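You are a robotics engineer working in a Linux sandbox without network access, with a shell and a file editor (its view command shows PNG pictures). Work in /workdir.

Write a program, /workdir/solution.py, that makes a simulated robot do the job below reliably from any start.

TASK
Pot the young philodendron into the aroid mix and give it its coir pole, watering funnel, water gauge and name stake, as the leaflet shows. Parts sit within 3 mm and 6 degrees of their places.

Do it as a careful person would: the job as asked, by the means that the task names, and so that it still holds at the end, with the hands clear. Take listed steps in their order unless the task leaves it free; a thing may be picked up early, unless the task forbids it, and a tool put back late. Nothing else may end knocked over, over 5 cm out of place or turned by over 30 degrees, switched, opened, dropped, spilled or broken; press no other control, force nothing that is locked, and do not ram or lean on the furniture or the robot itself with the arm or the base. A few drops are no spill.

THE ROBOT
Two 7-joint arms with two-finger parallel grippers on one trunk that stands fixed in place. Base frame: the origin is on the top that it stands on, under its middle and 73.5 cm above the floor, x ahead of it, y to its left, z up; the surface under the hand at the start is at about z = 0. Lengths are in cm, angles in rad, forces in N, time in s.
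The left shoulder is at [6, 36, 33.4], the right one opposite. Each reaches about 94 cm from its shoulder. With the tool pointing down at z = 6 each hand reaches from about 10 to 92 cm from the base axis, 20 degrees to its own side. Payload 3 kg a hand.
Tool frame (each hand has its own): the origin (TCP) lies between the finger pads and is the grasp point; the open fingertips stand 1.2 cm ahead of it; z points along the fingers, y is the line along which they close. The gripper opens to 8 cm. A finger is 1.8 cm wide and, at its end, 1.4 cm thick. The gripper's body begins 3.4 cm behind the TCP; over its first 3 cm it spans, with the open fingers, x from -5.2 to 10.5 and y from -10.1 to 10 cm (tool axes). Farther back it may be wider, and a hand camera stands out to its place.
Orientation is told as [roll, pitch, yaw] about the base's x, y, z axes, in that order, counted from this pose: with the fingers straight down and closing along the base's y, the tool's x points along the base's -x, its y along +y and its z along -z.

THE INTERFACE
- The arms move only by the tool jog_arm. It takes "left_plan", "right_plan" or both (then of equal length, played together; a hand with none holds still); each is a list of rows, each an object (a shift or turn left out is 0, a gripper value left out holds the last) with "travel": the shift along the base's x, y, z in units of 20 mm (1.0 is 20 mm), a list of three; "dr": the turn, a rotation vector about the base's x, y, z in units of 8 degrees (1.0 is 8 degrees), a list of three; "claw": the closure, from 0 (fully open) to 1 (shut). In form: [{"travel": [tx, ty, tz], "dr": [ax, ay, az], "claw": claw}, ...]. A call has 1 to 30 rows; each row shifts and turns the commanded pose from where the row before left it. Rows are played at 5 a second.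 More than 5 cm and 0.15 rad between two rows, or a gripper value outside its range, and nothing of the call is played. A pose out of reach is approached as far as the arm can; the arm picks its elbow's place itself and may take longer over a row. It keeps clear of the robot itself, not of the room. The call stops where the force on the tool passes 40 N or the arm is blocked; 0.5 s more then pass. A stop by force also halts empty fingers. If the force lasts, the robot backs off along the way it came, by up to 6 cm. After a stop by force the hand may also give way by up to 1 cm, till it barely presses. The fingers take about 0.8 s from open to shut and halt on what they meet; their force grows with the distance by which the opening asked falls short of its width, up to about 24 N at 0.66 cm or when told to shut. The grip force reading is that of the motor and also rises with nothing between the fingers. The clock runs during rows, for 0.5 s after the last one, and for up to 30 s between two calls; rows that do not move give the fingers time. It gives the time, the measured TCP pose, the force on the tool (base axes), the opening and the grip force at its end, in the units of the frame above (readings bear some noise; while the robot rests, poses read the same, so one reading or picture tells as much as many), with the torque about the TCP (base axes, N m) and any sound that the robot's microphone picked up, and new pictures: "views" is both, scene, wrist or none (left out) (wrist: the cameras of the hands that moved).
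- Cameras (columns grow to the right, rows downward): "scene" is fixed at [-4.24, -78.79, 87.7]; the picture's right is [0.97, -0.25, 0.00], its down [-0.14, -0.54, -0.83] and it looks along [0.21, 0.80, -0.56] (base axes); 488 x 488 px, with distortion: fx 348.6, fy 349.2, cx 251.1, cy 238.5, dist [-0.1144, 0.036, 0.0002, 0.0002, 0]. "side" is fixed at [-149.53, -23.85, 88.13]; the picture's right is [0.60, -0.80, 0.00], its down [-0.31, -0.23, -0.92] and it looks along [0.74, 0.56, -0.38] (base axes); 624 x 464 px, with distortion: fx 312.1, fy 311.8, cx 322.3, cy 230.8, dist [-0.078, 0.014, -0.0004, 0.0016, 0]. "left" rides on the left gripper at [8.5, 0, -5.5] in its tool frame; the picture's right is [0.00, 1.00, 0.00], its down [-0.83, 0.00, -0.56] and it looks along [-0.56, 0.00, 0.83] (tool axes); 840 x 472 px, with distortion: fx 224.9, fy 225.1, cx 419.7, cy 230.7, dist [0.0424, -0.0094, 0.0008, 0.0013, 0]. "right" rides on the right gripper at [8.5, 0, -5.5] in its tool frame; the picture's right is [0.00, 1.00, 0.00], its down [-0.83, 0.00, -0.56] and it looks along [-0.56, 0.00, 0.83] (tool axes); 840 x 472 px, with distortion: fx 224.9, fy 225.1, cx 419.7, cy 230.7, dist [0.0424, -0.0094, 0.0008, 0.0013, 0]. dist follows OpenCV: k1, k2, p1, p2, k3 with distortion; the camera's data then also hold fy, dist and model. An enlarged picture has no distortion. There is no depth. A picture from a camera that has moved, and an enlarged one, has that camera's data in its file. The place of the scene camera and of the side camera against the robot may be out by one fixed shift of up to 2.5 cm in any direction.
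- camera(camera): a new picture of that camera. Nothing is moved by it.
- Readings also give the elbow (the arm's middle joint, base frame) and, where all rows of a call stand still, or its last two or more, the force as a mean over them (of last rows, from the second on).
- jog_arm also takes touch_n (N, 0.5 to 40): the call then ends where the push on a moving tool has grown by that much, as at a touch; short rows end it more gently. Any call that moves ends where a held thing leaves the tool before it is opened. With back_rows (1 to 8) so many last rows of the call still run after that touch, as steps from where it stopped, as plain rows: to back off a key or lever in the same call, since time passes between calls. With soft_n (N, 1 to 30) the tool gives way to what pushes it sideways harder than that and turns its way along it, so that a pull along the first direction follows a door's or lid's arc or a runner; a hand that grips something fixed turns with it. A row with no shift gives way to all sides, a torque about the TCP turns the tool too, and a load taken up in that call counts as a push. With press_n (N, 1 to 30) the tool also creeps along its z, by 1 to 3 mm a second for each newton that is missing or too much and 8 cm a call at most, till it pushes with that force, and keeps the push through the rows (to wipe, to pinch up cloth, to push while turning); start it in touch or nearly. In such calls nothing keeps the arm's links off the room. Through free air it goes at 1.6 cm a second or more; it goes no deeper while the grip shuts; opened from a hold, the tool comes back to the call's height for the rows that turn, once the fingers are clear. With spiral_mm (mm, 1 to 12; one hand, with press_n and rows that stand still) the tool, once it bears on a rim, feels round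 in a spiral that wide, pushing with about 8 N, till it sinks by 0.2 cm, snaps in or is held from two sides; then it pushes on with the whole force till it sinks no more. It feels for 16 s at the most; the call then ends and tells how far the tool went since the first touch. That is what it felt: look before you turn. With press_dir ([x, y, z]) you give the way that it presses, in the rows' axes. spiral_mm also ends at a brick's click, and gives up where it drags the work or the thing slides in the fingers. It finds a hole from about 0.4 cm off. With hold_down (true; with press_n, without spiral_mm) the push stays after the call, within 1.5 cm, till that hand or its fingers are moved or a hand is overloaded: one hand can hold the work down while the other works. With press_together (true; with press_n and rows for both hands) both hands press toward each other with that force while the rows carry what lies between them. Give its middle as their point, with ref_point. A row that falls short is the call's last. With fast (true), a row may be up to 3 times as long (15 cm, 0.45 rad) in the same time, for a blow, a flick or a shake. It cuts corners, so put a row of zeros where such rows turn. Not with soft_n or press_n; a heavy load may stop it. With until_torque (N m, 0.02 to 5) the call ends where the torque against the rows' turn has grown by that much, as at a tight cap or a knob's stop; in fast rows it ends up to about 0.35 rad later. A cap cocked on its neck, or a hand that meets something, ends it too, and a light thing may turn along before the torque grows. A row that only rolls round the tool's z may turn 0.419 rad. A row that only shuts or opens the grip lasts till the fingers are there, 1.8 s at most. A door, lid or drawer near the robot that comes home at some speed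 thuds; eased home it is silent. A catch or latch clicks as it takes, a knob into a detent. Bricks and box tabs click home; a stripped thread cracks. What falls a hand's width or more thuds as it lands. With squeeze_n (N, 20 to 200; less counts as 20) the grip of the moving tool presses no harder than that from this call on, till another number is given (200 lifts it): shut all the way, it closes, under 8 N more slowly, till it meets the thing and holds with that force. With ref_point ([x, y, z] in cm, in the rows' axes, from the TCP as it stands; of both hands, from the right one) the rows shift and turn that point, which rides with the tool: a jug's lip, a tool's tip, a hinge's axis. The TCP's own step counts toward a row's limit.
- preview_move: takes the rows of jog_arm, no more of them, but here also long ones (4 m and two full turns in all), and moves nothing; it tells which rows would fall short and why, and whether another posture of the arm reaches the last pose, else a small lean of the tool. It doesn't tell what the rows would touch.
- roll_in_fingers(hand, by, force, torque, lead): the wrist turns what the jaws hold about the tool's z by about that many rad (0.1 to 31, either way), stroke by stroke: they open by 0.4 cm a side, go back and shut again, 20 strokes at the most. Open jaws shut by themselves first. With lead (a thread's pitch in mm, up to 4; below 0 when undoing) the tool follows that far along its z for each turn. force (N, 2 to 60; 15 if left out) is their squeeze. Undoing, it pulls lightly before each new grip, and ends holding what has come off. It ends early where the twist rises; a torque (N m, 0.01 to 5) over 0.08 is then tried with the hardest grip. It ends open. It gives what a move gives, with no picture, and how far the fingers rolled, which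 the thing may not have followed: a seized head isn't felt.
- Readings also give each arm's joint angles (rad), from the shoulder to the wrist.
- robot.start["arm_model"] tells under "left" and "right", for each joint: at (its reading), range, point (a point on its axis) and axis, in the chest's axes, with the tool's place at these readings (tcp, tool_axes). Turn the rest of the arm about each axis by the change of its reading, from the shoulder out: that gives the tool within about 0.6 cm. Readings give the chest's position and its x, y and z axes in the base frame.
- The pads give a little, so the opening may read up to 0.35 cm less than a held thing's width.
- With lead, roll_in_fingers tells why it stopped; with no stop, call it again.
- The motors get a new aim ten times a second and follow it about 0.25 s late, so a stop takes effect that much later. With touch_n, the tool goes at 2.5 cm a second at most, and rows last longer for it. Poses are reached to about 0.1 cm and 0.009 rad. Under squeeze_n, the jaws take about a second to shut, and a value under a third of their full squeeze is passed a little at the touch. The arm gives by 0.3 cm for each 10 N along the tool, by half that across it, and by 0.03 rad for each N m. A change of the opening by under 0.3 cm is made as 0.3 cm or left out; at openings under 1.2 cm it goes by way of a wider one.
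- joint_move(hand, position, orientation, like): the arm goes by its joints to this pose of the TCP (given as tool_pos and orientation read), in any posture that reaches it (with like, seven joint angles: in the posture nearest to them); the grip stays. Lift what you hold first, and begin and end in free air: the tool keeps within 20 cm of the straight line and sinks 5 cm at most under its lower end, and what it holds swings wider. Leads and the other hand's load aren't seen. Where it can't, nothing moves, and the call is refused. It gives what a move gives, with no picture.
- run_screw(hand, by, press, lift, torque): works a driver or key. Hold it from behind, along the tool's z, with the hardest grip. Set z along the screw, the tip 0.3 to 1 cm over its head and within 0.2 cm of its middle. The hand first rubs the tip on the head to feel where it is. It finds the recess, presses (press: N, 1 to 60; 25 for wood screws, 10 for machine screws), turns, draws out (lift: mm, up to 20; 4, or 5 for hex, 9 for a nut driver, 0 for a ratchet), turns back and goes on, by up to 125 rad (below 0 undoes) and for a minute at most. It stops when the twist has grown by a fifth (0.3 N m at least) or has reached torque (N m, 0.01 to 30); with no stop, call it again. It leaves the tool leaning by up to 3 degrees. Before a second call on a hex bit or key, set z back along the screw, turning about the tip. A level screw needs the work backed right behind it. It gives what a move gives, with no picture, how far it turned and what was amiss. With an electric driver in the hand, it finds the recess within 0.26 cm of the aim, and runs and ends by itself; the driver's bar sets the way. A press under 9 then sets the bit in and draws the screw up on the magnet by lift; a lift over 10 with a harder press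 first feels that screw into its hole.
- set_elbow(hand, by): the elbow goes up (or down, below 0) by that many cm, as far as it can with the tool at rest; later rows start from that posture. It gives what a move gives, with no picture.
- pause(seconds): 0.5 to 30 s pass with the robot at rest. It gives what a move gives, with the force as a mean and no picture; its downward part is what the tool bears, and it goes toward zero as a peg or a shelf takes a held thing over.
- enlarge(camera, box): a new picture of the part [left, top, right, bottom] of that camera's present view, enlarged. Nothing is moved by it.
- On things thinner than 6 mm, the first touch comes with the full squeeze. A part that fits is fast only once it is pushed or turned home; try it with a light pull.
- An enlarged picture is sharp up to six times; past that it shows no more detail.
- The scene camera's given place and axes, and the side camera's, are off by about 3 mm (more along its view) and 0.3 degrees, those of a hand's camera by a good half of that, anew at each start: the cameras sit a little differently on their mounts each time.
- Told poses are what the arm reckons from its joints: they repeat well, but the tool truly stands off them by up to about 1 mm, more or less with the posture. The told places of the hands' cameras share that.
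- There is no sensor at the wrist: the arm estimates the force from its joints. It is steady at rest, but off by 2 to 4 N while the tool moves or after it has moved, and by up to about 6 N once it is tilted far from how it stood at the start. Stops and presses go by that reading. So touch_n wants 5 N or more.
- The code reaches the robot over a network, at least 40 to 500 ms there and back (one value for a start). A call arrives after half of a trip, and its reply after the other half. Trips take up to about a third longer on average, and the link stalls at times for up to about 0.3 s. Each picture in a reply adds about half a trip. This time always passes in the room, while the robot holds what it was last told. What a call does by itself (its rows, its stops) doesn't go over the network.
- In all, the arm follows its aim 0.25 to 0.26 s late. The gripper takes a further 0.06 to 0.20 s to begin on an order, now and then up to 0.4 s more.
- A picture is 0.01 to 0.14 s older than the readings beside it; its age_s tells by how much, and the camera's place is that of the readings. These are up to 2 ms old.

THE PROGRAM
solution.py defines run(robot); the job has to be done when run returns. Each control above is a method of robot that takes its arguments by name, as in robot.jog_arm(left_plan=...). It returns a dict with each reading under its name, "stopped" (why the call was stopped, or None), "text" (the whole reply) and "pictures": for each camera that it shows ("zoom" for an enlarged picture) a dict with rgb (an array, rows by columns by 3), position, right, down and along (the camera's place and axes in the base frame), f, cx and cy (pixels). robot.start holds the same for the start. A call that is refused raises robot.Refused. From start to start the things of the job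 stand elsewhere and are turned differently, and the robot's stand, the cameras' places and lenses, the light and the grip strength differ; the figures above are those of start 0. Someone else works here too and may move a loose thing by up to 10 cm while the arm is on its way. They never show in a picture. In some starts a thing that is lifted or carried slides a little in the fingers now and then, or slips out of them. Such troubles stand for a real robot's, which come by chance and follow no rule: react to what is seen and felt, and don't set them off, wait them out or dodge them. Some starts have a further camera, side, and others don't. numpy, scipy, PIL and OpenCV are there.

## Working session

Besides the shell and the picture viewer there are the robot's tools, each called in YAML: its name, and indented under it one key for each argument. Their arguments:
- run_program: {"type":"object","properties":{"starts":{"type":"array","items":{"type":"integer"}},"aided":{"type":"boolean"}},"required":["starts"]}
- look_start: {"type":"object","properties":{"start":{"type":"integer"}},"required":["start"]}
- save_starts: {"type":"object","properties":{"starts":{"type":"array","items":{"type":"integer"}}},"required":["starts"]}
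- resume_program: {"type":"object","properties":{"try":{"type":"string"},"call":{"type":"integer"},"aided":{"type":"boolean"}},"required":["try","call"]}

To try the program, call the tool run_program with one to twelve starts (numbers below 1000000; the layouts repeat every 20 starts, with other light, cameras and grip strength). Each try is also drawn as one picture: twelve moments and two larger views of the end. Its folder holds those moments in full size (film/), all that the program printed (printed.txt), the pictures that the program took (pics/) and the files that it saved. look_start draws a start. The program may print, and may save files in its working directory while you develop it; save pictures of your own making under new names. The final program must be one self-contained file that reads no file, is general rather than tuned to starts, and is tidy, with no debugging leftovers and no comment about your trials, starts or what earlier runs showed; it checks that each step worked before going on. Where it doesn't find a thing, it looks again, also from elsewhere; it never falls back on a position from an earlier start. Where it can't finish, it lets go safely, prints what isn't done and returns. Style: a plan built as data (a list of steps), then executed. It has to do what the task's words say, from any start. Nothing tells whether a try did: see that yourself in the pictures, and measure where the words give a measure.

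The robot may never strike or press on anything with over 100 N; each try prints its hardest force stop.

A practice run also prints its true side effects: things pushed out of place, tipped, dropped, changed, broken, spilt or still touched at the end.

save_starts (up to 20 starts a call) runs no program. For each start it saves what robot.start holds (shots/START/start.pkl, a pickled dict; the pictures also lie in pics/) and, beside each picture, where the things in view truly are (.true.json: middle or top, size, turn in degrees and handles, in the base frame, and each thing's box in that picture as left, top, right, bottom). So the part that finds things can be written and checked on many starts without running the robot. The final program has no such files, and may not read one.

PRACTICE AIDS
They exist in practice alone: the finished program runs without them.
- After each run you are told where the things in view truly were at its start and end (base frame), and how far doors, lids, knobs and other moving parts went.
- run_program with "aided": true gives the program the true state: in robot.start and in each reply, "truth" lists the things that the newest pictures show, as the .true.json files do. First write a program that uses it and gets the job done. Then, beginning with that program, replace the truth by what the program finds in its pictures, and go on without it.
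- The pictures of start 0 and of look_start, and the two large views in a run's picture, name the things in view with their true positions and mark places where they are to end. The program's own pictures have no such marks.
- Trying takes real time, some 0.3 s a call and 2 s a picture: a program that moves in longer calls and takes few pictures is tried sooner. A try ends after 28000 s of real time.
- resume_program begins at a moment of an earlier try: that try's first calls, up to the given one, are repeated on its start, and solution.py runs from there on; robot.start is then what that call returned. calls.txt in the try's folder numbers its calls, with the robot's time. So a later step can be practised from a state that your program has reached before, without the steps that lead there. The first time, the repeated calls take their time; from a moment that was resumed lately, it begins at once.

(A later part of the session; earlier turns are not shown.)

```bash
cd /workdir; cat dev/src/4_hand.py dev/src/5_bench.py
```

```text
# ---------------------------------------------------------------- the arms

class Arm:
    """Kinematics of one arm, for judging stances before going there."""

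    LEAST_WRIST_BEND = 0.2

    def __init__(self, model, chest):
        self.rest = np.array(model['at'])
        self.limits = np.array(model['range'])
        self.limits[5, 0] = max(self.limits[5, 0], self.LEAST_WRIST_BEND)
        self.points = moved(chest, np.array(model['point']))
        self.axes = np.array(model['axis']) @ chest[:3, :3].T
        tool = np.eye(4)
        tool[:3, :3] = np.array(model['tool_axes']).T
        tool[:3, 3] = model['tcp']
        self.tool = chest @ tool
        roll_sense = -np.sign(self.axes[6] @ self.tool[:3, 2])
        self.middle_yaw = roll_sense * self.limits[6].mean()

    def stances(self, poses, lean=0.0):
        """The stances of tool poses, each with the yaw that the wrist can take."""
        angles = Rotation.from_matrix((poses @ FINGERS_DOWN)[:, :3, :3]).as_euler('xyz')
        out = poses[:, :3, 3] - self.points[0]
        angles[:, 2] = wrapped(angles[:, 2], np.arctan2(out[:, 1], out[:, 0]) + self.middle_yaw + lean)
        return np.c_[poses[:, :3, 3], angles]

    def stance(self, tool, near):
        """The stance of a tool pose, with the wrist the same way round as in another stance."""
        stance = self.stances(tool[None])[0]
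        stance[5] = wrapped(stance[5], near[5])
        return stance

    def chain(self, joints):
        frame = np.tile(np.eye(4), (len(joints), 1, 1))
        points, axes = [], []
        for point, axis, turn in zip(self.points, self.axes, (joints - self.rest).T):
            points.append(frame[:, :3, :3] @ point + frame[:, :3, 3])
            axes.append(frame[:, :3, :3] @ axis)
            step = np.tile(np.eye(4), (len(joints), 1, 1))
            step[:, :3, :3] = Rotation.from_rotvec(np.outer(turn, axis)).as_matrix()
            step[:, :3, 3] = point - step[:, :3, :3] @ point
            frame = frame @ step
        return np.stack(points, 1), np.stack(axes, 1), frame @ self.tool

    def solve(self, stances):
        """The joints' places at each stance, and the least room left to a joint's limit."""
        first = self.stances(self.tool[None])
        joints = np.tile(self.rest, (len(stances), 1))
        ease = np.array([1, 1, 1, 0, 1, 0, 0]) * 0.3
        for share in np.minimum(1, np.arange(1, 19) / 10):
            goal = tool_poses(first + share * (stances - first))
            points, axes, tool = self.chain(joints)
            turn = Rotation.from_matrix(goal[:, :3, :3] @ tool[:, :3, :3].swapaxes(1, 2)).as_rotvec()
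            error = np.c_[(goal - tool)[:, :3, 3] / 30, turn]
            jacobian = np.concatenate([np.cross(axes, tool[:, None, :3, 3] - points) / 30, axes], 2)
            pull = (self.rest - joints) * ease
            wanted = error - np.einsum('nj,nji->ni', pull, jacobian)
            normal = jacobian.swapaxes(1, 2) @ jacobian + 1e-3 * np.eye(6)
            joints = joints + pull + (jacobian @ np.linalg.solve(normal, wanted[..., None]))[..., 0]
        room = np.minimum(joints - self.limits[:, 0], self.limits[:, 1] - joints).min(1)
        return points, np.where(np.linalg.norm(error, axis=1) < 0.02, room, -1.0)


def hand_boxes(opening):
    """The gripper as boxes in the tool's frame: fingers first."""
    boxes = []
    for side in (-1, 1):
        for inner, outer, back, front in ((0, 1.4, -0.5, 1.2), (0.9, 3.0, -3.4, -0.5)):
            low, high = sorted(side * (opening / 2 + y) for y in (inner, outer))
            boxes.append(((-0.9, low, back), (0.9, high, front)))
    return boxes + [((-2.1, -10.2, -10.3), (2.1, 10.2, -3.4)), ((-5.2, -1.6, -8.3), (-2.1, 1.6, -4.4)),
                    ((6.8, -1.6, -7.8), (10.5, 1.6, -3.8)), ((2.1, -1.2, -12.0), (8.5, 1.2, -7.8)),
                    ((-3.0, -9.5, -14.0), (3.0, 9.5, -12.0))]


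class Hand:
    """One gripper with its arm and its camera."""

    PAD_FACE = np.array([(0.84, 0, 1.09), (0.84, 0.946, 1.09), (0.84, 0.946, -0.42), (0.84, 0, -0.42)])
    SQUEEZE = 20
    FARTHEST_ACROSS = 42

    def __init__(self, robot, side):
        self.robot, self.side = robot, side
        self.reading = robot.start
        chest = np.eye(4)
        chest[:3, :3] = np.array(robot.start['chest axes']).T
        chest[:3, 3] = robot.start['chest position']
        self.arm = Arm(robot.start['arm_model'][side], chest)
        self.yaw = self.arm.stances(self.arm.tool[None])[0, 5]
        self.outward = 1 if side == 'left' else -1
        self.wide = robot.start['pictures'].get(side) or robot.camera(camera=side)['pictures'][side]
        self.lens = inverse(self.tool) @ camera_pose(self.wide)
        self.calibrated = False
        self.board_colour = np.log((120, 125, 105))
        self.load = self.as_taken = None
        self.out_of_reach = []

    @property
    def stance(self):
        stance = np.r_[self.reading[self.side + '_tool_pos'], self.reading[self.side + '_orientation']]
        stance[5] = wrapped(stance[5], self.yaw)
        return stance

    @property
    def tool(self):
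        return tool_poses(self.stance)[0]

    @property
    def width(self):
        return self.reading[self.side + '_gripper_width']

    @property
    def is_empty(self):
        return self.width < 0.2

    def balls(self, stances, opening):
        """Centres and radii of balls that cover hand and forearm, and the room in the joints and to the other hand."""
        tools = tool_poses(stances)
        skin = np.concatenate([lattice(low, high, 1.7) for low, high in hand_boxes(opening)])
        flange = np.array([(0, 0, z) for z in (-16.0, -19.0, -22.0)])
        joints, room = self.arm.solve(stances)
        links = [tools[:, :3, 3] - 20.7 * tools[:, :3, 2], joints[:, 5], joints[:, 3]]
        wrist = [links[0] + t * (links[1] - links[0]) for t in (0.5, 1)]
        forearm = [links[1] + t * (links[2] - links[1]) for t in np.linspace(0.1, 1, 8)]
        centres = np.concatenate([moved(tools, np.r_[skin, flange]), np.stack(wrist + forearm, 1)], 1)
        radii = np.r_[np.where(skin[:, 2] < -3, 0.1, 0), np.full(3, 5.2), np.full(10, 7.0)]
        across = (radii - self.outward * centres[..., 1]).max(1)
        for stance in self.out_of_reach:
            room[(np.abs(stances - stance) < (5, 5, 99, 0.4, 0.4, 0.4)).all(1)] = -1
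        return centres, radii, np.minimum(room, (self.FARTHEST_ACROSS - across) / 20)

    def jog(self, rows, **options):
        self.reading = self.robot.jog_arm(**{self.side + '_plan': rows}, **options)
        return self.reading['stopped']

    def glide(self, goal, pace=None, **options):
        """A straight move that starts and ends softly; gives the reason if it was stopped."""
        pace = pace or (2.2 if self.load else 3.2)
        start = self.stance
        change = goal - start
        count = max(np.linalg.norm(change[:3]) / pace, np.abs(change[3:]).sum() / 0.11)
        shares = np.minimum(1.0, 0.4 * np.arange(1, math.ceil(count) + 3))
        shares = np.cumsum(np.r_[0, np.minimum(shares, shares[::-1])]) if count > 1 else np.arange(2)
        path = start + np.outer(shares / shares[-1], change)
        tools = tool_poses(path)
        turns = Rotation.from_matrix(tools[1:, :3, :3] @ tools[:-1, :3, :3].swapaxes(1, 2)).as_rotvec()
        rows = [{'travel': (shift / 2).tolist(), 'dr': (turn / (8 * DEG)).tolist()}
                for shift, turn in zip(np.diff(path[:, :3], axis=0), turns)]
        for first in range(0, len(rows), 30):
            stopped = self.jog(rows[first:first + 30], **options)
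            self.yaw = path[min(first + 15, len(rows)), 5]
            self.yaw = self.stance[5]
            if stopped:
                return stopped
        if gulf(goal, self.stance) > 0.8:
            self.out_of_reach.append(goal)
            return 'it fell short of its goal'
        return None

    def move(self, goal, pace=None, **options):
        """A straight move that has to arrive."""
        stopped = gulf(goal, self.stance) > 0.03 and self.glide(goal, pace, **options)
        if stopped:
            raise Trouble(f'the {self.side} hand was stopped: {stopped}')

    def settle(self):
        self.reading = self.robot.pause(seconds=0.5)

    def open(self, width):
        if abs(self.width - width) > 0.2:
            self.jog([{'claw': float(np.clip(1 - width / 8, 0, 1))}] * 2)

    def grip(self, thing, grasp):
        """Shuts the fingers on a thing, which they bring to their middle."""
        at = inverse(self.tool) @ thing.at
        self.jog([{'claw': 1.0}] * 4, squeeze_n=self.SQUEEZE)
        at[1, 3] -= moved(at, np.array([grasp.grip.point]))[0, 1]
        self.as_taken = pose(yaw=-grasp.grip.twist * DEG) @ at
        self.load = Thing(thing.shape, self.as_taken)
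        self.check_load()

    def release(self, opening):
        self.open(opening)
        self.load = None

    def loads(self):
        return [Thing(self.load.shape, self.tool @ self.load.at)] if self.load else []

    def check_load(self):
        if self.is_empty:
            self.load = None
            raise Trouble('the fingers are empty')

    def see_load(self):
        """Looks how the load now sits between the fingers, and gives how far it has slid down."""
        view = self.look(self.loads()[0].points)
        support, at = locate_held(view, self.load.shape, self.load.at)
        if support > 0.3:
            self.load.at = at if apart(at, self.as_taken) > self.load.shape.blur else self.as_taken
        return Thing(self.load.shape, self.tool @ self.as_taken).middle[2] - self.loads()[0].middle[2]

    def frame(self, points):
        """The box in the camera's picture that takes in some points given in the tool's axes."""
        seen = moved(inverse(self.lens), points)
        flat = seen[:, :2] / np.maximum(seen[:, 2:], 0.5)
        out = np.minimum((flat ** 2).sum(1, keepdims=True), 5)
        k1, k2 = self.wide.get('dist', (0, 0))[:2]
        size = np.array(self.wide['rgb'].shape[1::-1])
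        pixels = flat * (1 + k1 * out + k2 * out ** 2) * self.wide['f'] + (self.wide['cx'], self.wide['cy'])
        low, high = np.clip(pixels.min(0), 0, size) - 10, np.clip(pixels.max(0), 0, size) + 10
        half = np.maximum((high - low) / 2, (70, 40))
        half = np.minimum(np.maximum(half, half[::-1] * (1.3, 0.56)), size * (0.36, 0.5))
        middle = np.clip((low + high) / 2, half, size - half)
        return [int(value) for value in (*(middle - half), *(middle + half))]

    def look(self, points):
        """A picture, taken at rest and enlarged on some points."""
        self.settle()
        box = self.frame(moved(inverse(self.tool), points))
        return View(self.robot.enlarge(camera=self.side, box=box)['pictures']['zoom'], self)

    def calibrate(self):
        """Finds how the camera truly sits by the edges of the finger pads."""
        self.open(6.0)
        face = self.PAD_FACE + (0, self.width / 2, 0)
        pads = Shape('pads', [Piece('pad', face * (1, side, 1), None) for side in (-1, 1)])
        view = self.look(moved(self.tool, pads.points * 1.1))
        view.hidden[:] = 0
        for side in (-1, 1):
            bumps = lattice((0.8, -0.4, -1), (0.9, 0.4, 1.6), 9) + (0, side * self.width / 2, 0)
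            fill(view.hidden, view.pixels(moved(inverse(self.lens), bumps)), 1)
        fits = [fit_edges(view, pads, lambda values: inverse(self.lens @ nudge(values)), (*guess, 0, 0, 0),
                          [0.2] * 3 + [0.003] * 3, reach=0.4) for guess in itertools.product((0, -0.35, 0.35), repeat=3)]
        best = max(fits, key=lambda fit: fit.support)
        if best.support > 0.72:
            self.lens, self.calibrated = self.lens @ nudge(best.values), True


# ---------------------------------------------------------------- keeping clear

Grasp = namedtuple('Grasp', 'cost grip hold pick place')
HOVER = 6.0


def holds(thing, grip, floor):
    """A grip's tool poses in the thing's axes, by pitch and heading, and the cost of each.

    They are raised as far as the fingertips need to stay off the floor.
    """
    liked, least, most = grip.pitches
    pitches = np.arange(least, most + 1, 5)
    poses = np.array([[pose(*grip.point, 0, pitch * DEG, yaw * DEG) @ FINGERS_DOWN @ pose(z=-grip.ahead)
                       for yaw in grip.headings] for pitch in pitches])
    for row in poses:
        steepest = min(thing.at @ row, key=lambda tool: tool[2, 2])
        tips = moved(steepest, np.array([(-0.9, 0, 1.2), (0.9, 0, 1.2)]))
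        row[:] = row @ pose(*steepest[2, :3] * max(0, floor + 0.05 - tips[:, 2].min()))
    cost = np.zeros(poses.shape[:2]) + np.abs(pitches - liked)[:, None] / 8
    points = moved(inverse(poses), thing.shape.skin()[::2])
    for opening, back in [(grip.width + 0.3, 0)] + [(grip.opening, back) for back in (0, 1.5, 3, 4.5)]:
        for low, high in hand_boxes(opening):
            cost[((points + (0, 0, back) > low) & (points + (0, 0, back) < high)).all(-1).any(-1)] = np.inf
    return poses, cost


class Bench:
    """What stands where, and which ways are free."""

    EASEL_FOOT = 17.8
    EASEL_SLOPE = 60 * DEG
    EASEL_HEIGHT = 27.0

    def __init__(self):
        self.board = None
        self.fitted = {}
        self.loose = []

    @property
    def planter(self):
        return self.fitted['planter']

    @property
    def level(self):
        return self.board.at[2, 3]

    def on_board(self, point, margin=0.0):
        return (np.abs(moved(inverse(self.board.at), point[None])[0, :2]) < BOARD.points[-1, :2] - margin).all()

    def floor(self, point):
        return self.level - BOARD_THICKNESS * (not self.on_board(point))

    def top(self):
        """Points all over the board or, till that is found, over the top in front of the robot."""
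        at = self.board.at if self.board else pose(33, yaw=90 * DEG)
        return moved(at, lattice(BOARD.points[0], BOARD.points[-1], 2.0))

    def things(self):
        return [*self.fitted.values(), *self.loose]

    def shift(self, thing, at):
        """Gives a thing a new pose; what is seated on it goes along."""
        change, thing.at = at @ inverse(thing.at), at
        for other in self.things():
            if other.seat and other.seat.base is thing:
                self.shift(other, change @ other.at)

    def remove(self, thing):
        self.loose = [other for other in self.loose if other is not thing]
        self.fitted = {name: other for name, other in self.fitted.items() if other is not thing}

    def on_top(self, at):
        """A pose on the board or the table, as a seat."""
        return Seat(self.board, inverse(self.board.at) @ at, 0.0)

    def stops(self, thing):
        """Seats where a thing can be put down to be taken another way: upright, or else on its side."""
        shape = thing.shape
        spots = moved(self.board.at, np.mgrid[-36:37:3, -7:3:3, :1].reshape(3, -1).T)
        others = np.concatenate([other.columns() for other in self.things() if other is not thing])
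        room = (np.linalg.norm(spots[:, None, :2] - others[:, :2], axis=2) - others[:, 3]).min(1)
        merit = np.minimum(room, 12) - 0.08 * np.linalg.norm(spots - thing.middle, axis=1)
        places = []
        for _ in range(3):
            places.append(spots[merit.argmax()])
            merit[np.linalg.norm(spots - places[-1], axis=1) < 9] = -np.inf
        turns = () if shape is STAKE else (0,) if shape.is_round else (0, 60, -60, 120, -120, 180)
        ways = [pose(yaw=heading(self.planter.at) + turn * DEG) for turn in turns]
        if tilt(thing.at) > 150 * DEG:
            ways = [pose(pitch=shape.falls[0][1] * DEG, yaw=turn * DEG) for turn in (180, 135, 225, 90, 270, 0)]
        elif thing.fallen:
            ways += [pose(yaw=turn * DEG) @ thing.at for turn in (90, -90, 45, -45, 135, -135, 180)]
        seats = [Seat(holder, IN_HOLDER @ pose(yaw=turn), HOLDER_DEPTH) for holder in self.loose for turn in (0, math.pi)
                 if holder.shape is HOLDER and shape is STAKE and thing.fallen]
        return seats + [self.on_top(grounded(shape, pose(*(place - Thing(shape, at).middle)) @ at, self.level))
                        for at in ways for place in places]

    def clearance(self, centres, radii, skip=None):
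        """For each row of balls, the least gap to the things and to the leaflet's easel behind the board."""
        if not self.board:
            return (centres[..., 2] - radii).min(1) - self.EASEL_HEIGHT
        ahead = centres[..., 0] - self.board.at[0, 3] - self.EASEL_FOOT
        slope = centres[..., 2] * math.cos(self.EASEL_SLOPE) - ahead * math.sin(self.EASEL_SLOPE)
        gaps = (np.maximum(slope, centres[..., 2] - self.EASEL_HEIGHT) - radii).min(1)
        x, y, z = np.moveaxis(centres.astype(np.float32), -1, 0)
        radii = radii.astype(np.float32)
        for thing in self.things():
            if thing is not skip:
                for cx, cy, top, radius in thing.columns().astype(np.float32):
                    out, up = np.hypot(x - cx, y - cy) - radius, z - top
                    gap = np.hypot(np.maximum(out, 0), np.maximum(up, 0)) - radii
                    gaps = np.minimum(gaps, gap.min(1))
        return gaps

    def strain(self, hand, stances, opening, skip=None):
        """How tight each stance is: 0 with room all round, infinite where it can't be taken."""
        centres, radii, room = hand.balls(stances, opening)
        gap = self.clearance(centres, radii, skip)
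        low = (centres[..., 2] - radii).min(1) - [self.floor(stance[:3]) for stance in stances]
        tight = np.maximum(0, 3 - gap) ** 2 + 20 * np.maximum(0, 0.9 - gap) ** 2 + 100 * np.maximum(0, 0.25 - room) ** 2
        return np.where((gap > 0.1) & (low > 0.03) & (room > 0.03), tight, np.inf)

    def judge(self, hand, tools, cost, opening, skip):
        """The stance for each tool pose, by the better way round for the wrist, and its strain."""
        poses = tools.reshape(-1, 4, 4)
        slant = np.abs(poses[:, 2, 1])
        worthwhile = (-poses[:, 2, 2] > math.cos(76 * DEG)) & (slant < 0.5) & np.isfinite(cost.ravel())
        poses = np.where(worthwhile[:, None, None], poses, FINGERS_DOWN)
        stances = hand.arm.stances(poses)
        strains = np.full(len(poses), np.inf)
        for lean in (0, 35 * DEG, -35 * DEG):
            other = hand.arm.stances(poses, lean)
            rows = np.flatnonzero(worthwhile & ((np.abs(other[:, 5] - stances[:, 5]) > 1) | (lean == 0)))
            if len(rows):
                strain = self.strain(hand, other[rows], opening, skip)
                better = rows[strain < strains[rows]]
                stances[better], strains[rows] = other[better], np.minimum(strain, strains[rows])
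        return stances.reshape(*cost.shape, 6), (strains + 12 * slant).reshape(cost.shape)

    def grasp(self, hand, thing, seat):
        """The best way to take a thing that also lets the hand put it on a seat, or None."""
        options = []
        for rank, grip in enumerate(thing.shape.rescues if thing.fallen else thing.shape.grips):
            poses, cost = holds(thing, grip, self.floor(thing.middle))
            picks, at_pick = self.judge(hand, thing.at @ poses, cost, grip.opening, thing)
            usable = np.isfinite(at_pick).any(1, keepdims=True) & np.isfinite(cost)
            places, at_place = self.judge(hand, seat.at @ poses, np.where(usable, 0, np.inf), grip.release, thing)
            swing = np.abs(picks[:, :, None, 5] - places[:, None, :, 5])
            total = (cost + at_pick)[:, :, None] + (at_place + 0.1 * np.abs(places[..., 5]))[:, None] + 0.3 * swing
            if not thing.shape.is_round:
                total += np.where(np.eye(len(grip.headings)), 0, np.inf)
            for p, i, j in np.argwhere(np.isfinite(total)):
                options.append(Grasp(total[p, i, j] + 6 * rank, grip, poses[p, i], picks[p, i], places[p, j]))
        blocked = set()
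        for grasp in sorted(options, key=lambda option: option.cost):
            ends = [(grasp.pick, grasp.grip.opening), (grasp.place, grasp.grip.release)]
            if not any(stance.tobytes() in blocked for stance, _ in ends):
                shut = {stance.tobytes() for stance, opening in ends if not self.passable(hand, stance, opening, thing)}
                if not shut:
                    return grasp
                blocked |= shut
        return None

    def passable(self, hand, stance, opening, skip):
        """Whether the hand can come to a stance along its fingers, and rise from it."""
        hover = backed(stance, HOVER)
        way = np.array([(stance + hover) / 2, hover, raised(stance, 6), raised(hover, 3)])
        return np.isfinite(self.strain(hand, way, opening, skip)).all()

    def route(self, hand, goal):
        """Stances that lead up, across and down to a goal, no higher and no farther round than need be."""
        start = hand.stance
        between = (start + goal) / 2
        out = np.r_[between[:2] - hand.arm.points[0, :2], 0, 0, 0, 0]
        out /= np.linalg.norm(out)
        upright = between * (1, 1, 1, 0, 0, 1)
        best, most = None, -np.inf
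        for via in (between, upright, between + 8 * out, upright + 8 * out, upright + 16 * out, upright - 8 * out):
            across = np.r_[np.linspace(start, via, 13), np.linspace(via, goal, 13)[1:]]
            across[:, 2] = max(start[2], goal[2])
            across[:, 2] += self.headroom(hand, across)
            room = hand.balls(across, hand.width)[2]
            room = (room - np.minimum(0, np.linspace(room[0], room[-1], len(room)))).min()
            if room > most + 0.02:
                best, most = [across[0], across[12], across[-1], goal], room
                if via is between:
                    del best[1]
            if most > 0.04:
                break
        return best

    def headroom(self, hand, stances):
        """How much higher a row of stances has to be to pass over everything, with the hand's load."""
        centres, radii, _ = hand.balls(stances, hand.width)
        if hand.load:
            carried = moved(tool_poses(stances) @ hand.load.at, hand.load.shape.points[::3])
            centres, radii = np.concatenate([centres, carried], 1), np.r_[radii, np.full(carried.shape[1], 0.7)]
        last, wanted = len(stances) - 1, None
        for extra in np.arange(0, 40, 1.5):
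            gaps = self.clearance(centres + (0, 0, extra), radii)
            if self.board:
                gaps = np.minimum(gaps, (centres[..., 2] + extra - radii).min(1) - self.level)
            if wanted is None:
                wanted = np.clip(np.interp(range(last + 1), (0, 3, last - 3, last), (gaps[0], 2.5, 2.5, gaps[-1])), 1, 2.5)
            if (gaps > wanted - 0.01).all():
                break
        return extra
```

```bash
cd /workdir; cat dev/src/6_scout.py dev/src/7_job.py
```

```text
# ---------------------------------------------------------------- finding the things

SURE_NEAR, SURE_AFAR, BEYOND_DOUBT = 0.17, 0.235, 0.36
LOOSE_SHAPES = (PLANT, POLE, FUNNEL, REST, HOLDER, GAUGE)


def doubt(shift=0.4, height=0.03, lean=0.0, turn=0.1):
    """How far a pose may be out, along and about the base's axes."""
    return shift, shift, height, lean, lean, turn


def usual_doubt(thing):
    if thing.shape is PLANTER or thing.shape is HOLDER:
        return doubt(turn=0.03)
    if thing.is_sunk:
        return doubt(0.15, turn=0.05)
    return doubt(height=0.2, lean=0.1) if thing.fallen and thing.shape.is_soft else doubt()


def confirm(view, shape, at, spread):
    """Refines a pose and gives it with a measure of how sure it is that the shape is there."""
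    support, at = locate(view, shape, at, spread)
    return support * math.sqrt(max(0, view.match(shape, at, 0.1)[0])), at


def stake_in(view, holder):
    """How sure it is that the stake stands in its holder, where it may lean to either side."""
    return max(confirm(view, STAKE.above(HOLDER_DEPTH), holder.at @ IN_HOLDER @ pose(roll=lean),
                       doubt(0.1, lean=0.04, turn=0.03))[0] for lean in (0, -0.05, 0.05))


class Scout:
    """Takes the hands about, one at a time, and keeps the bench's record true by their cameras.

    Places are for the left hand and mirrored for the right; stations are counted from the planter.
    """

    PARKED = (38, 56, 38)
    OVERVIEWS = ((46, 8, 36), (54, 24, 40), (36, 24, 40))
    SEARCH_STATIONS = ((13, 23, 30), (0, 33, 30), (22, 12, 38), (-6, 16, 38))
    REVIEW_STATIONS = ((5, 20, 44), (14, 16, 44), (0, 28, 40))

    def __init__(self, robot):
        self.hands = [Hand(robot, side) for side in ('left', 'right')]
        self.bench = Bench()
        self.stations = deque(self.SEARCH_STATIONS)

    def park(self, hand):
        goal = np.r_[np.multiply(self.PARKED, (1, hand.outward, 1)), 0, 0, 0]
        if gulf(goal, hand.stance) > 1:
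            for stance in self.bench.route(hand, goal):
                hand.move(stance)

    def travel(self, hand, goal):
        for other in self.hands:
            if other is not hand:
                self.park(other)
        for stance in self.bench.route(hand, goal):
            hand.move(stance)

    def look(self, hand, points):
        view = hand.look(points)
        view.cover(self.bench.fitted.values()).learn_board_colour(self.bench.top())
        return view

    def look_down(self, hand, place, area):
        """A picture of an area from a place, with the camera looking straight down."""
        stance = np.r_[place, 0, math.acos(hand.lens[2, 2]), 0]
        while self.bench.board and self.bench.strain(hand, stance[None], 8)[0] > 0.5 and stance[2] < 50:
            stance = raised(stance, 3)
        self.travel(hand, stance)
        if not hand.calibrated:
            hand.calibrate()
        hand.open(8)
        return self.look(hand, area)

    def overviews(self, hands):
        """Pictures of the whole bench."""
        for x, y, z in self.OVERVIEWS:
            for hand in hands:
                yield self.look_down(hand, (x, y * hand.outward, z), lattice((10, -70, 0), (70, 70, 0), 99))

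    def round_trip(self, stations, hands, area):
        """Pictures from stations round the planter; area(hand) gives the points to take in."""
        for ahead, aside, height in stations:
            for hand in hands:
                x, y = self.bench.planter.at[:2, 3]
                yield self.look_down(hand, (x + ahead, y + aside * hand.outward, height), area(hand))

    def find_planter(self):
        bench = self.bench
        for view in self.overviews(self.hands):
            for spot in view.spots(*PLANTER.mark, BOARD_THICKNESS)[:4]:
                at = next(search(view, PLANTER, spot, BOARD_THICKNESS))[1]
                sure, at = confirm(view, PLANTER, at, doubt())
                if sure > SURE_NEAR:
                    bench.shift(bench.fitted.setdefault('planter', Thing(PLANTER, at)), at)
                    if not bench.board:
                        at = view.match(BOARD, at, 6.0)[1]
                        bench.board = Thing(BOARD, locate(view, BOARD, at, doubt(1.0, 0, turn=0.25), 1.5)[1])
                    self.take_stock(view)
                    return
        raise Hopeless('the planter was not found')

    def identify(self, view, shape, spot, fallen):
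        """How sure it is that a shape stands, or lies, at a spot of a picture, and its pose there."""
        trials = by_score(search(view, shape, spot, self.bench.level, fallen))
        if not self.bench.on_board(Thing(shape, trials[0][1]).middle):
            trials = search(view, shape, spot, self.bench.level - BOARD_THICKNESS, fallen)
        sure, at = by_score(confirm(view, shape, at, usual_doubt(Thing(shape, at))) if score > 0.16 else (0.0, at)
                            for score, at in trials)[0]
        if fallen:
            return sure - 0.04, at
        if shape.falls and SURE_AFAR < sure < BEYOND_DOUBT:
            return by_score([(sure, at), self.identify(view, shape, spot, True)])[0]
        return sure, at

    def spot(self, view, shape, fallen=False):
        """The things of a shape that a picture shows on the bench, standing or fallen."""
        bench, found = self.bench, []
        for spot in view.spots(*shape.mark, bench.level)[:8]:
            point = view.ray(spot, bench.level + 2)
            if bench.on_board(point, -14 if shape.grips else 1) and view.shows(point[None]):
                sure, at = self.identify(view, shape, spot, fallen)
                if sure > SURE_AFAR:
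                    found.append(Thing(shape, at))
                    view = view.cover(found[-1:])
        return found

    def take_stock(self, view, wanted=None):
        """Brings the list of loose things up to date, and gives those of the wanted shape that show."""
        def missing(shape, things):
            there = sum(thing.shape is shape for thing in [*things, *bench.fitted.values()])
            return there < max(1, sum(step.shape is shape for step in PLAN))

        bench, seen = self.bench, []
        view = view.cover([Thing(PLANTER_TOP, bench.planter.at)] + [part for part in bench.fitted.values() if part.seat])
        for shape in LOOSE_SHAPES:
            seen += self.spot(view.cover(seen), shape) if missing(shape, seen) else []
        for holder in [thing for thing in seen if thing.shape is HOLDER and missing(STAKE, seen)]:
            if holder.at[:3, 0] @ bench.board.at[:3, 0] < 0:
                holder.at = holder.at @ pose(yaw=math.pi)
            if stake_in(view, holder) > SURE_AFAR:
                seen.append(Thing(STAKE, holder.at @ IN_HOLDER, Seat(holder, IN_HOLDER, HOLDER_DEPTH)))
        if wanted and missing(wanted, seen):
            seen += self.spot(view.cover(seen), wanted, fallen=True)
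        view = view.cover(seen)
        hidden = [old for old in bench.loose if view.shows(old.points) < 0.7 or not old.shape.grips]
        bench.loose = list(seen)
        for old in hidden:
            if missing(old.shape, bench.loose) and all(apart(old.at, new.at) > 3 for new in seen if new.shape is old.shape):
                bench.loose.append(old)
        return [thing for thing in seen if thing.shape is wanted]

    def find(self, shape):
        """Loose things of a shape, freshly seen; it looks first on the side where one last was."""
        def own_side(hand):
            return lattice((-18, -2, 0), (25, 48, 0), 99) * (1, hand.outward, 1) + middle * (1, 1, 0)

        middle = self.bench.planter.middle
        last = [thing.middle[1] - middle[1] for thing in self.bench.loose if thing.shape is shape]
        hands = sorted(self.hands, key=lambda hand: -hand.outward * np.mean(last) if last else abs(hand.stance[1]))
        for view in self.round_trip(self.stations, hands, own_side):
            found = self.take_stock(view, shape)
            if found:
                return found
        raise Hopeless(f'no {shape.name} was found')

    def recognise(self, view, thing, spread=None):
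        """Corrects a thing's pose by a picture, and tells whether it is there."""
        shape, eye = thing.showing, view.camera[:3, 3]
        others = [other for other in self.bench.things() if other.is_sunk and other is not thing]
        view = view.cover([other for other in others if other.hides(thing, eye)] + view.hand.loads())
        guesses = [thing.seat.at, thing.at] if thing.is_sunk else [thing.at, view.match(shape, thing.at, 1.2)[1]]
        guesses += [thing.at @ pose(yaw=turn) for turn in (-0.1, 0.1, -0.2, 0.2) if thing.shape is PLANT]
        sure, at = 0.0, thing.at
        for guess in guesses:
            trial = confirm(view, shape, guess, spread or usual_doubt(thing))
            sure, at = trial if trial[0] > sure + 0.02 else (sure, at)
        if sure > SURE_NEAR:
            self.bench.shift(thing, at)
        return sure > SURE_NEAR

    def sight(self, hand, thing, spread=None):
        """Looks at a thing from where the hand is. What stands in the holder is placed by that."""
        if thing.is_sunk and thing.seat.base.shape is HOLDER:
            holder = thing.seat.base
            view = self.look(hand, np.r_[thing.points, holder.points])
            return self.recognise(view, holder) and stake_in(view, holder) > SURE_NEAR
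        return self.recognise(self.look(hand, moved(thing.at, thing.showing.points)), thing, spread)

    def review(self, parts):
        """Looks from all sides till some parts have been seen on their seats, and forgets those that aren't.

        A part that bears another one counts as seen with it.
        """
        def area(_):
            return np.concatenate([thing.points for thing in self.bench.fitted.values()])

        for view in self.round_trip(self.REVIEW_STATIONS, sorted(self.hands, key=lambda h: abs(h.stance[1])), area):
            if not self.recognise(view, self.bench.planter):
                self.find_planter()
                continue
            for part in parts[::-1]:
                if part in parts and self.recognise(view, part, doubt(0.2, 0.05, 0.01, 0.05)):
                    while part in parts:
                        parts.remove(part)
                        part = part.seat.base
            if not parts:
                return
        for part in parts:
            self.bench.remove(part)


# ---------------------------------------------------------------- doing the steps

# A move: the thing, the hand that takes it, the grasp, and the seat that it is put on.
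Move = namedtuple('Move', 'thing hand grasp seat')


class Job:
    """Carries out the steps of the plan and checks each of them."""

    TRIES = 8
    OVER = 3.2
    MOST_SLIDE = 1.4

    def __init__(self, robot):
        self.scout = Scout(robot)
        self.bench = self.scout.bench
        self.way_back = None

    def is_done(self, step):
        return step.part in self.bench.fitted and self.bench.fitted[step.part].misfit() < 1

    def do(self, step):
        for _ in range(self.TRIES):
            if self.is_done(step):
                return
            if step.base not in self.bench.fitted:
                raise Hopeless(f'the {step.base} is not in its place')
            seat = Seat(self.bench.fitted[step.base], step.offset, step.depth)
            try:
                things = [self.bench.fitted[step.part]] if step.part in self.bench.fitted else self.scout.find(step.shape)
                self.carry(self.choose(things, seat), step.part)
            except Trouble as trouble:
                print(f'{step.part}: {trouble}')
                self.recover(step, seat)
        if not self.is_done(step):
            raise Hopeless(f'the {step.part} could not be fitted')

    def recover(self, step, seat):
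        """After a failed try: frees the hands and, if it happened at the planter, looks how that stands."""
        near = any(math.dist(hand.stance[:2], seat.at[:2, 3]) < 9 for hand in self.scout.hands)
        self.let_go()
        self.scout.stations.rotate(-1)
        if near:
            self.scout.review([self.bench.fitted.setdefault(step.part, Thing(step.shape, seat.at, seat))])

    def choose(self, things, seat):
        """The next move: straight to the seat if a thing stands ready for that, else to a stop on the board."""
        ways = [([thing for thing in things if not thing.fallen], seat)]
        ways += [([thing], stop) for thing in things for stop in self.bench.stops(thing)]
        for things, seat in ways:
            move = self.best_move(things, seat)
            if move:
                return move
        raise Trouble('no hand can take it there')

    def best_move(self, things, seat):
        middle = self.bench.planter.at[1, 3]
        options = [(0.1 * apart(thing.at, seat.at) + 8 * (hand.outward * (thing.middle[1] - middle) < 0), thing, hand)
                   for thing in things for hand in self.scout.hands]
        best, least = None, np.inf
        for bother, thing, hand in sorted(options, key=lambda option: option[0]):
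            grasp = bother + 2 < least and self.bench.grasp(hand, thing, seat)
            if grasp and bother + grasp.cost < least:
                best, least = Move(thing, hand, grasp, seat), bother + grasp.cost
        return best

    def carry(self, move, name):
        thing, hand, grasp, seat = move
        self.take(hand, thing, grasp)
        self.put(hand, seat, grasp.place)
        part = Thing(thing.shape, hand.tool @ hand.load.at, seat)
        hand.release(grasp.grip.release)
        hand.move(backed(hand.stance, HOVER), 1.0)
        if seat.base not in self.bench.fitted.values():
            self.bench.loose.append(part)
            return
        self.bench.fitted[name] = part
        if not self.scout.sight(hand, part, doubt(0.3, 0.1, 0.03, 0.075)):
            raise Trouble('it does not show in its place')
        if self.bench.fitted[name].misfit() < 1 and part.shape.is_round:
            part.at = seat.at

    def take(self, hand, thing, grasp):
        """Comes to a thing along the fingers, looking on the way, grips it and lifts it."""
        if not hand.calibrated and not any(hand.calibrated for _ in self.scout.overviews([hand])):
            print(f'The {hand.side} camera is used as it is said to sit.')
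        self.scout.travel(hand, backed(grasp.pick, HOVER))
        hand.open(grasp.grip.opening)
        for back in (HOVER / 2, 0) if thing.fallen else (HOVER / 2, 0, 0):
            if not self.scout.sight(hand, thing):
                raise Trouble('it is no longer where it was')
            pick = hand.arm.stance(thing.at @ grasp.hold, grasp.pick)
            if gulf(pick, grasp.pick) > 1.5:
                raise Trouble('it has been moved')
            if hand.glide(backed(pick, back), 1.0, touch_n=8) and gulf(pick, hand.stance) > 0.4:
                raise Trouble('something is in the way of the fingers')
        if thing not in self.bench.fitted.values():
            self.way_back = thing.seat or self.bench.on_top(thing.at), pick, grasp.grip.release
        self.bench.remove(thing)
        hand.grip(thing, grasp)
        hand.move(raised(hand.stance, 3.5), 1.0)
        hand.check_load()
        if hand.see_load() > self.MOST_SLIDE:
            raise Trouble('it has slid to the fingertips')

    def put(self, hand, seat, near):
        """Carries the load over a seat, looks at both and lowers it home; near is about the stance for that."""
        def home():
            goal = seat.at
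            if hand.load.shape.is_round:
                goal = goal @ pose(yaw=heading(inverse(goal) @ tool_poses(near)[0] @ hand.load.at))
            return hand.arm.stance(goal @ inverse(hand.load.at), near)

        spots = np.mgrid[-0.6:0.61:0.03, -0.6:0.61:0.03].reshape(2, -1).T
        chance = (1 + (spots ** 2).sum(1) / 0.15 ** 2) ** -2
        aside = 3.5 * (seat.base.shape is POLE) * np.array([math.cos(near[5]), math.sin(near[5]), 0, 0, 0, 0])
        for _ in range(4):
            self.scout.travel(hand, raised(home(), seat.depth + self.OVER) + aside)
            hand.check_load()
            if seat.depth and not self.scout.sight(hand, seat.base):
                raise Trouble(f'the {seat.base.shape.name} is not where it was')
            hand.see_load()
            hand.move(raised(home(), seat.depth + self.OVER), 1.0)
            for _ in range(8):
                gap = self.lower(hand, home() + np.r_[spots[chance.argmax()], 0, 0, 0, 0], seat.depth)
                if gap < max(0.7, 0.4 * seat.depth):
                    return
                if abs(gap - seat.depth) > 0.6:
                    break
                missed = (hand.loads()[0].at - seat.at)[:2, 3]
                chance *= 1 - 0.85 * np.exp(-0.5 * ((spots - missed) ** 2).sum(1) / 0.1 ** 2)
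            hand.move(raised(hand.stance, self.OVER), 0.8)
        raise Trouble('it does not go home')

    @staticmethod
    def lower(hand, home, depth):
        """Lowers the load till it bears, and gives how far that is short of home."""
        hand.move(raised(home, depth + 0.6), 1.0)
        hand.settle()
        hand.move(raised(home, depth + 0.6))
        hand.glide(raised(hand.stance, -depth - 1.3), 0.18, touch_n=6)
        gap = hand.stance[2] - home[2]
        if gap > 0.25 and abs(gap - depth) > 0.35:
            hand.glide(raised(hand.stance, -gap - 0.4), 0.15, touch_n=9)
        hand.check_load()
        return hand.stance[2] - home[2]

    def let_go(self):
        """Puts a load back where it came from, or else down on what is under it, and draws the hand back."""
        for hand in self.scout.hands:
            hand.settle()
            if hand.load and not hand.is_empty:
                seat, near, opening = self.way_back
                try:
                    if gulf(hand.stance, raised(near, 2)) < 2:
                        hand.glide(near, 0.25, touch_n=6)
                    else:
                        self.put(hand, seat, near)
                except Trouble:
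                    hand.glide(raised(hand.stance, -hand.stance[2]), 0.4, touch_n=6)
                self.bench.loose += hand.loads()
                hand.release(opening)
            hand.load = None
            if self.bench.board and self.bench.strain(hand, hand.stance[None], hand.width)[0] > 0:
                hand.glide(backed(hand.stance, HOVER), 1.0, touch_n=12)

    def execute(self, plan):
        self.scout.find_planter()
        for step in plan:
            self.do(step)
        self.scout.review([self.bench.fitted[step.part] for step in plan])
        for step in plan:
            self.do(step)

    def withdraw(self):
        self.let_go()
        for hand in self.scout.hands:
            self.scout.park(hand)


def run(robot):
    job = Job(robot)
    for stage in (lambda: job.execute(PLAN), job.withdraw):
        try:
            stage()
        except (Hopeless, Trouble, robot.Refused) as reason:
            print(f'Stopped: {reason}.')
    undone = [step.part for step in PLAN if not job.is_done(step)]
    print(f'Not fitted: {", ".join(undone)}.' if undone else 'All parts are in their places.')
```

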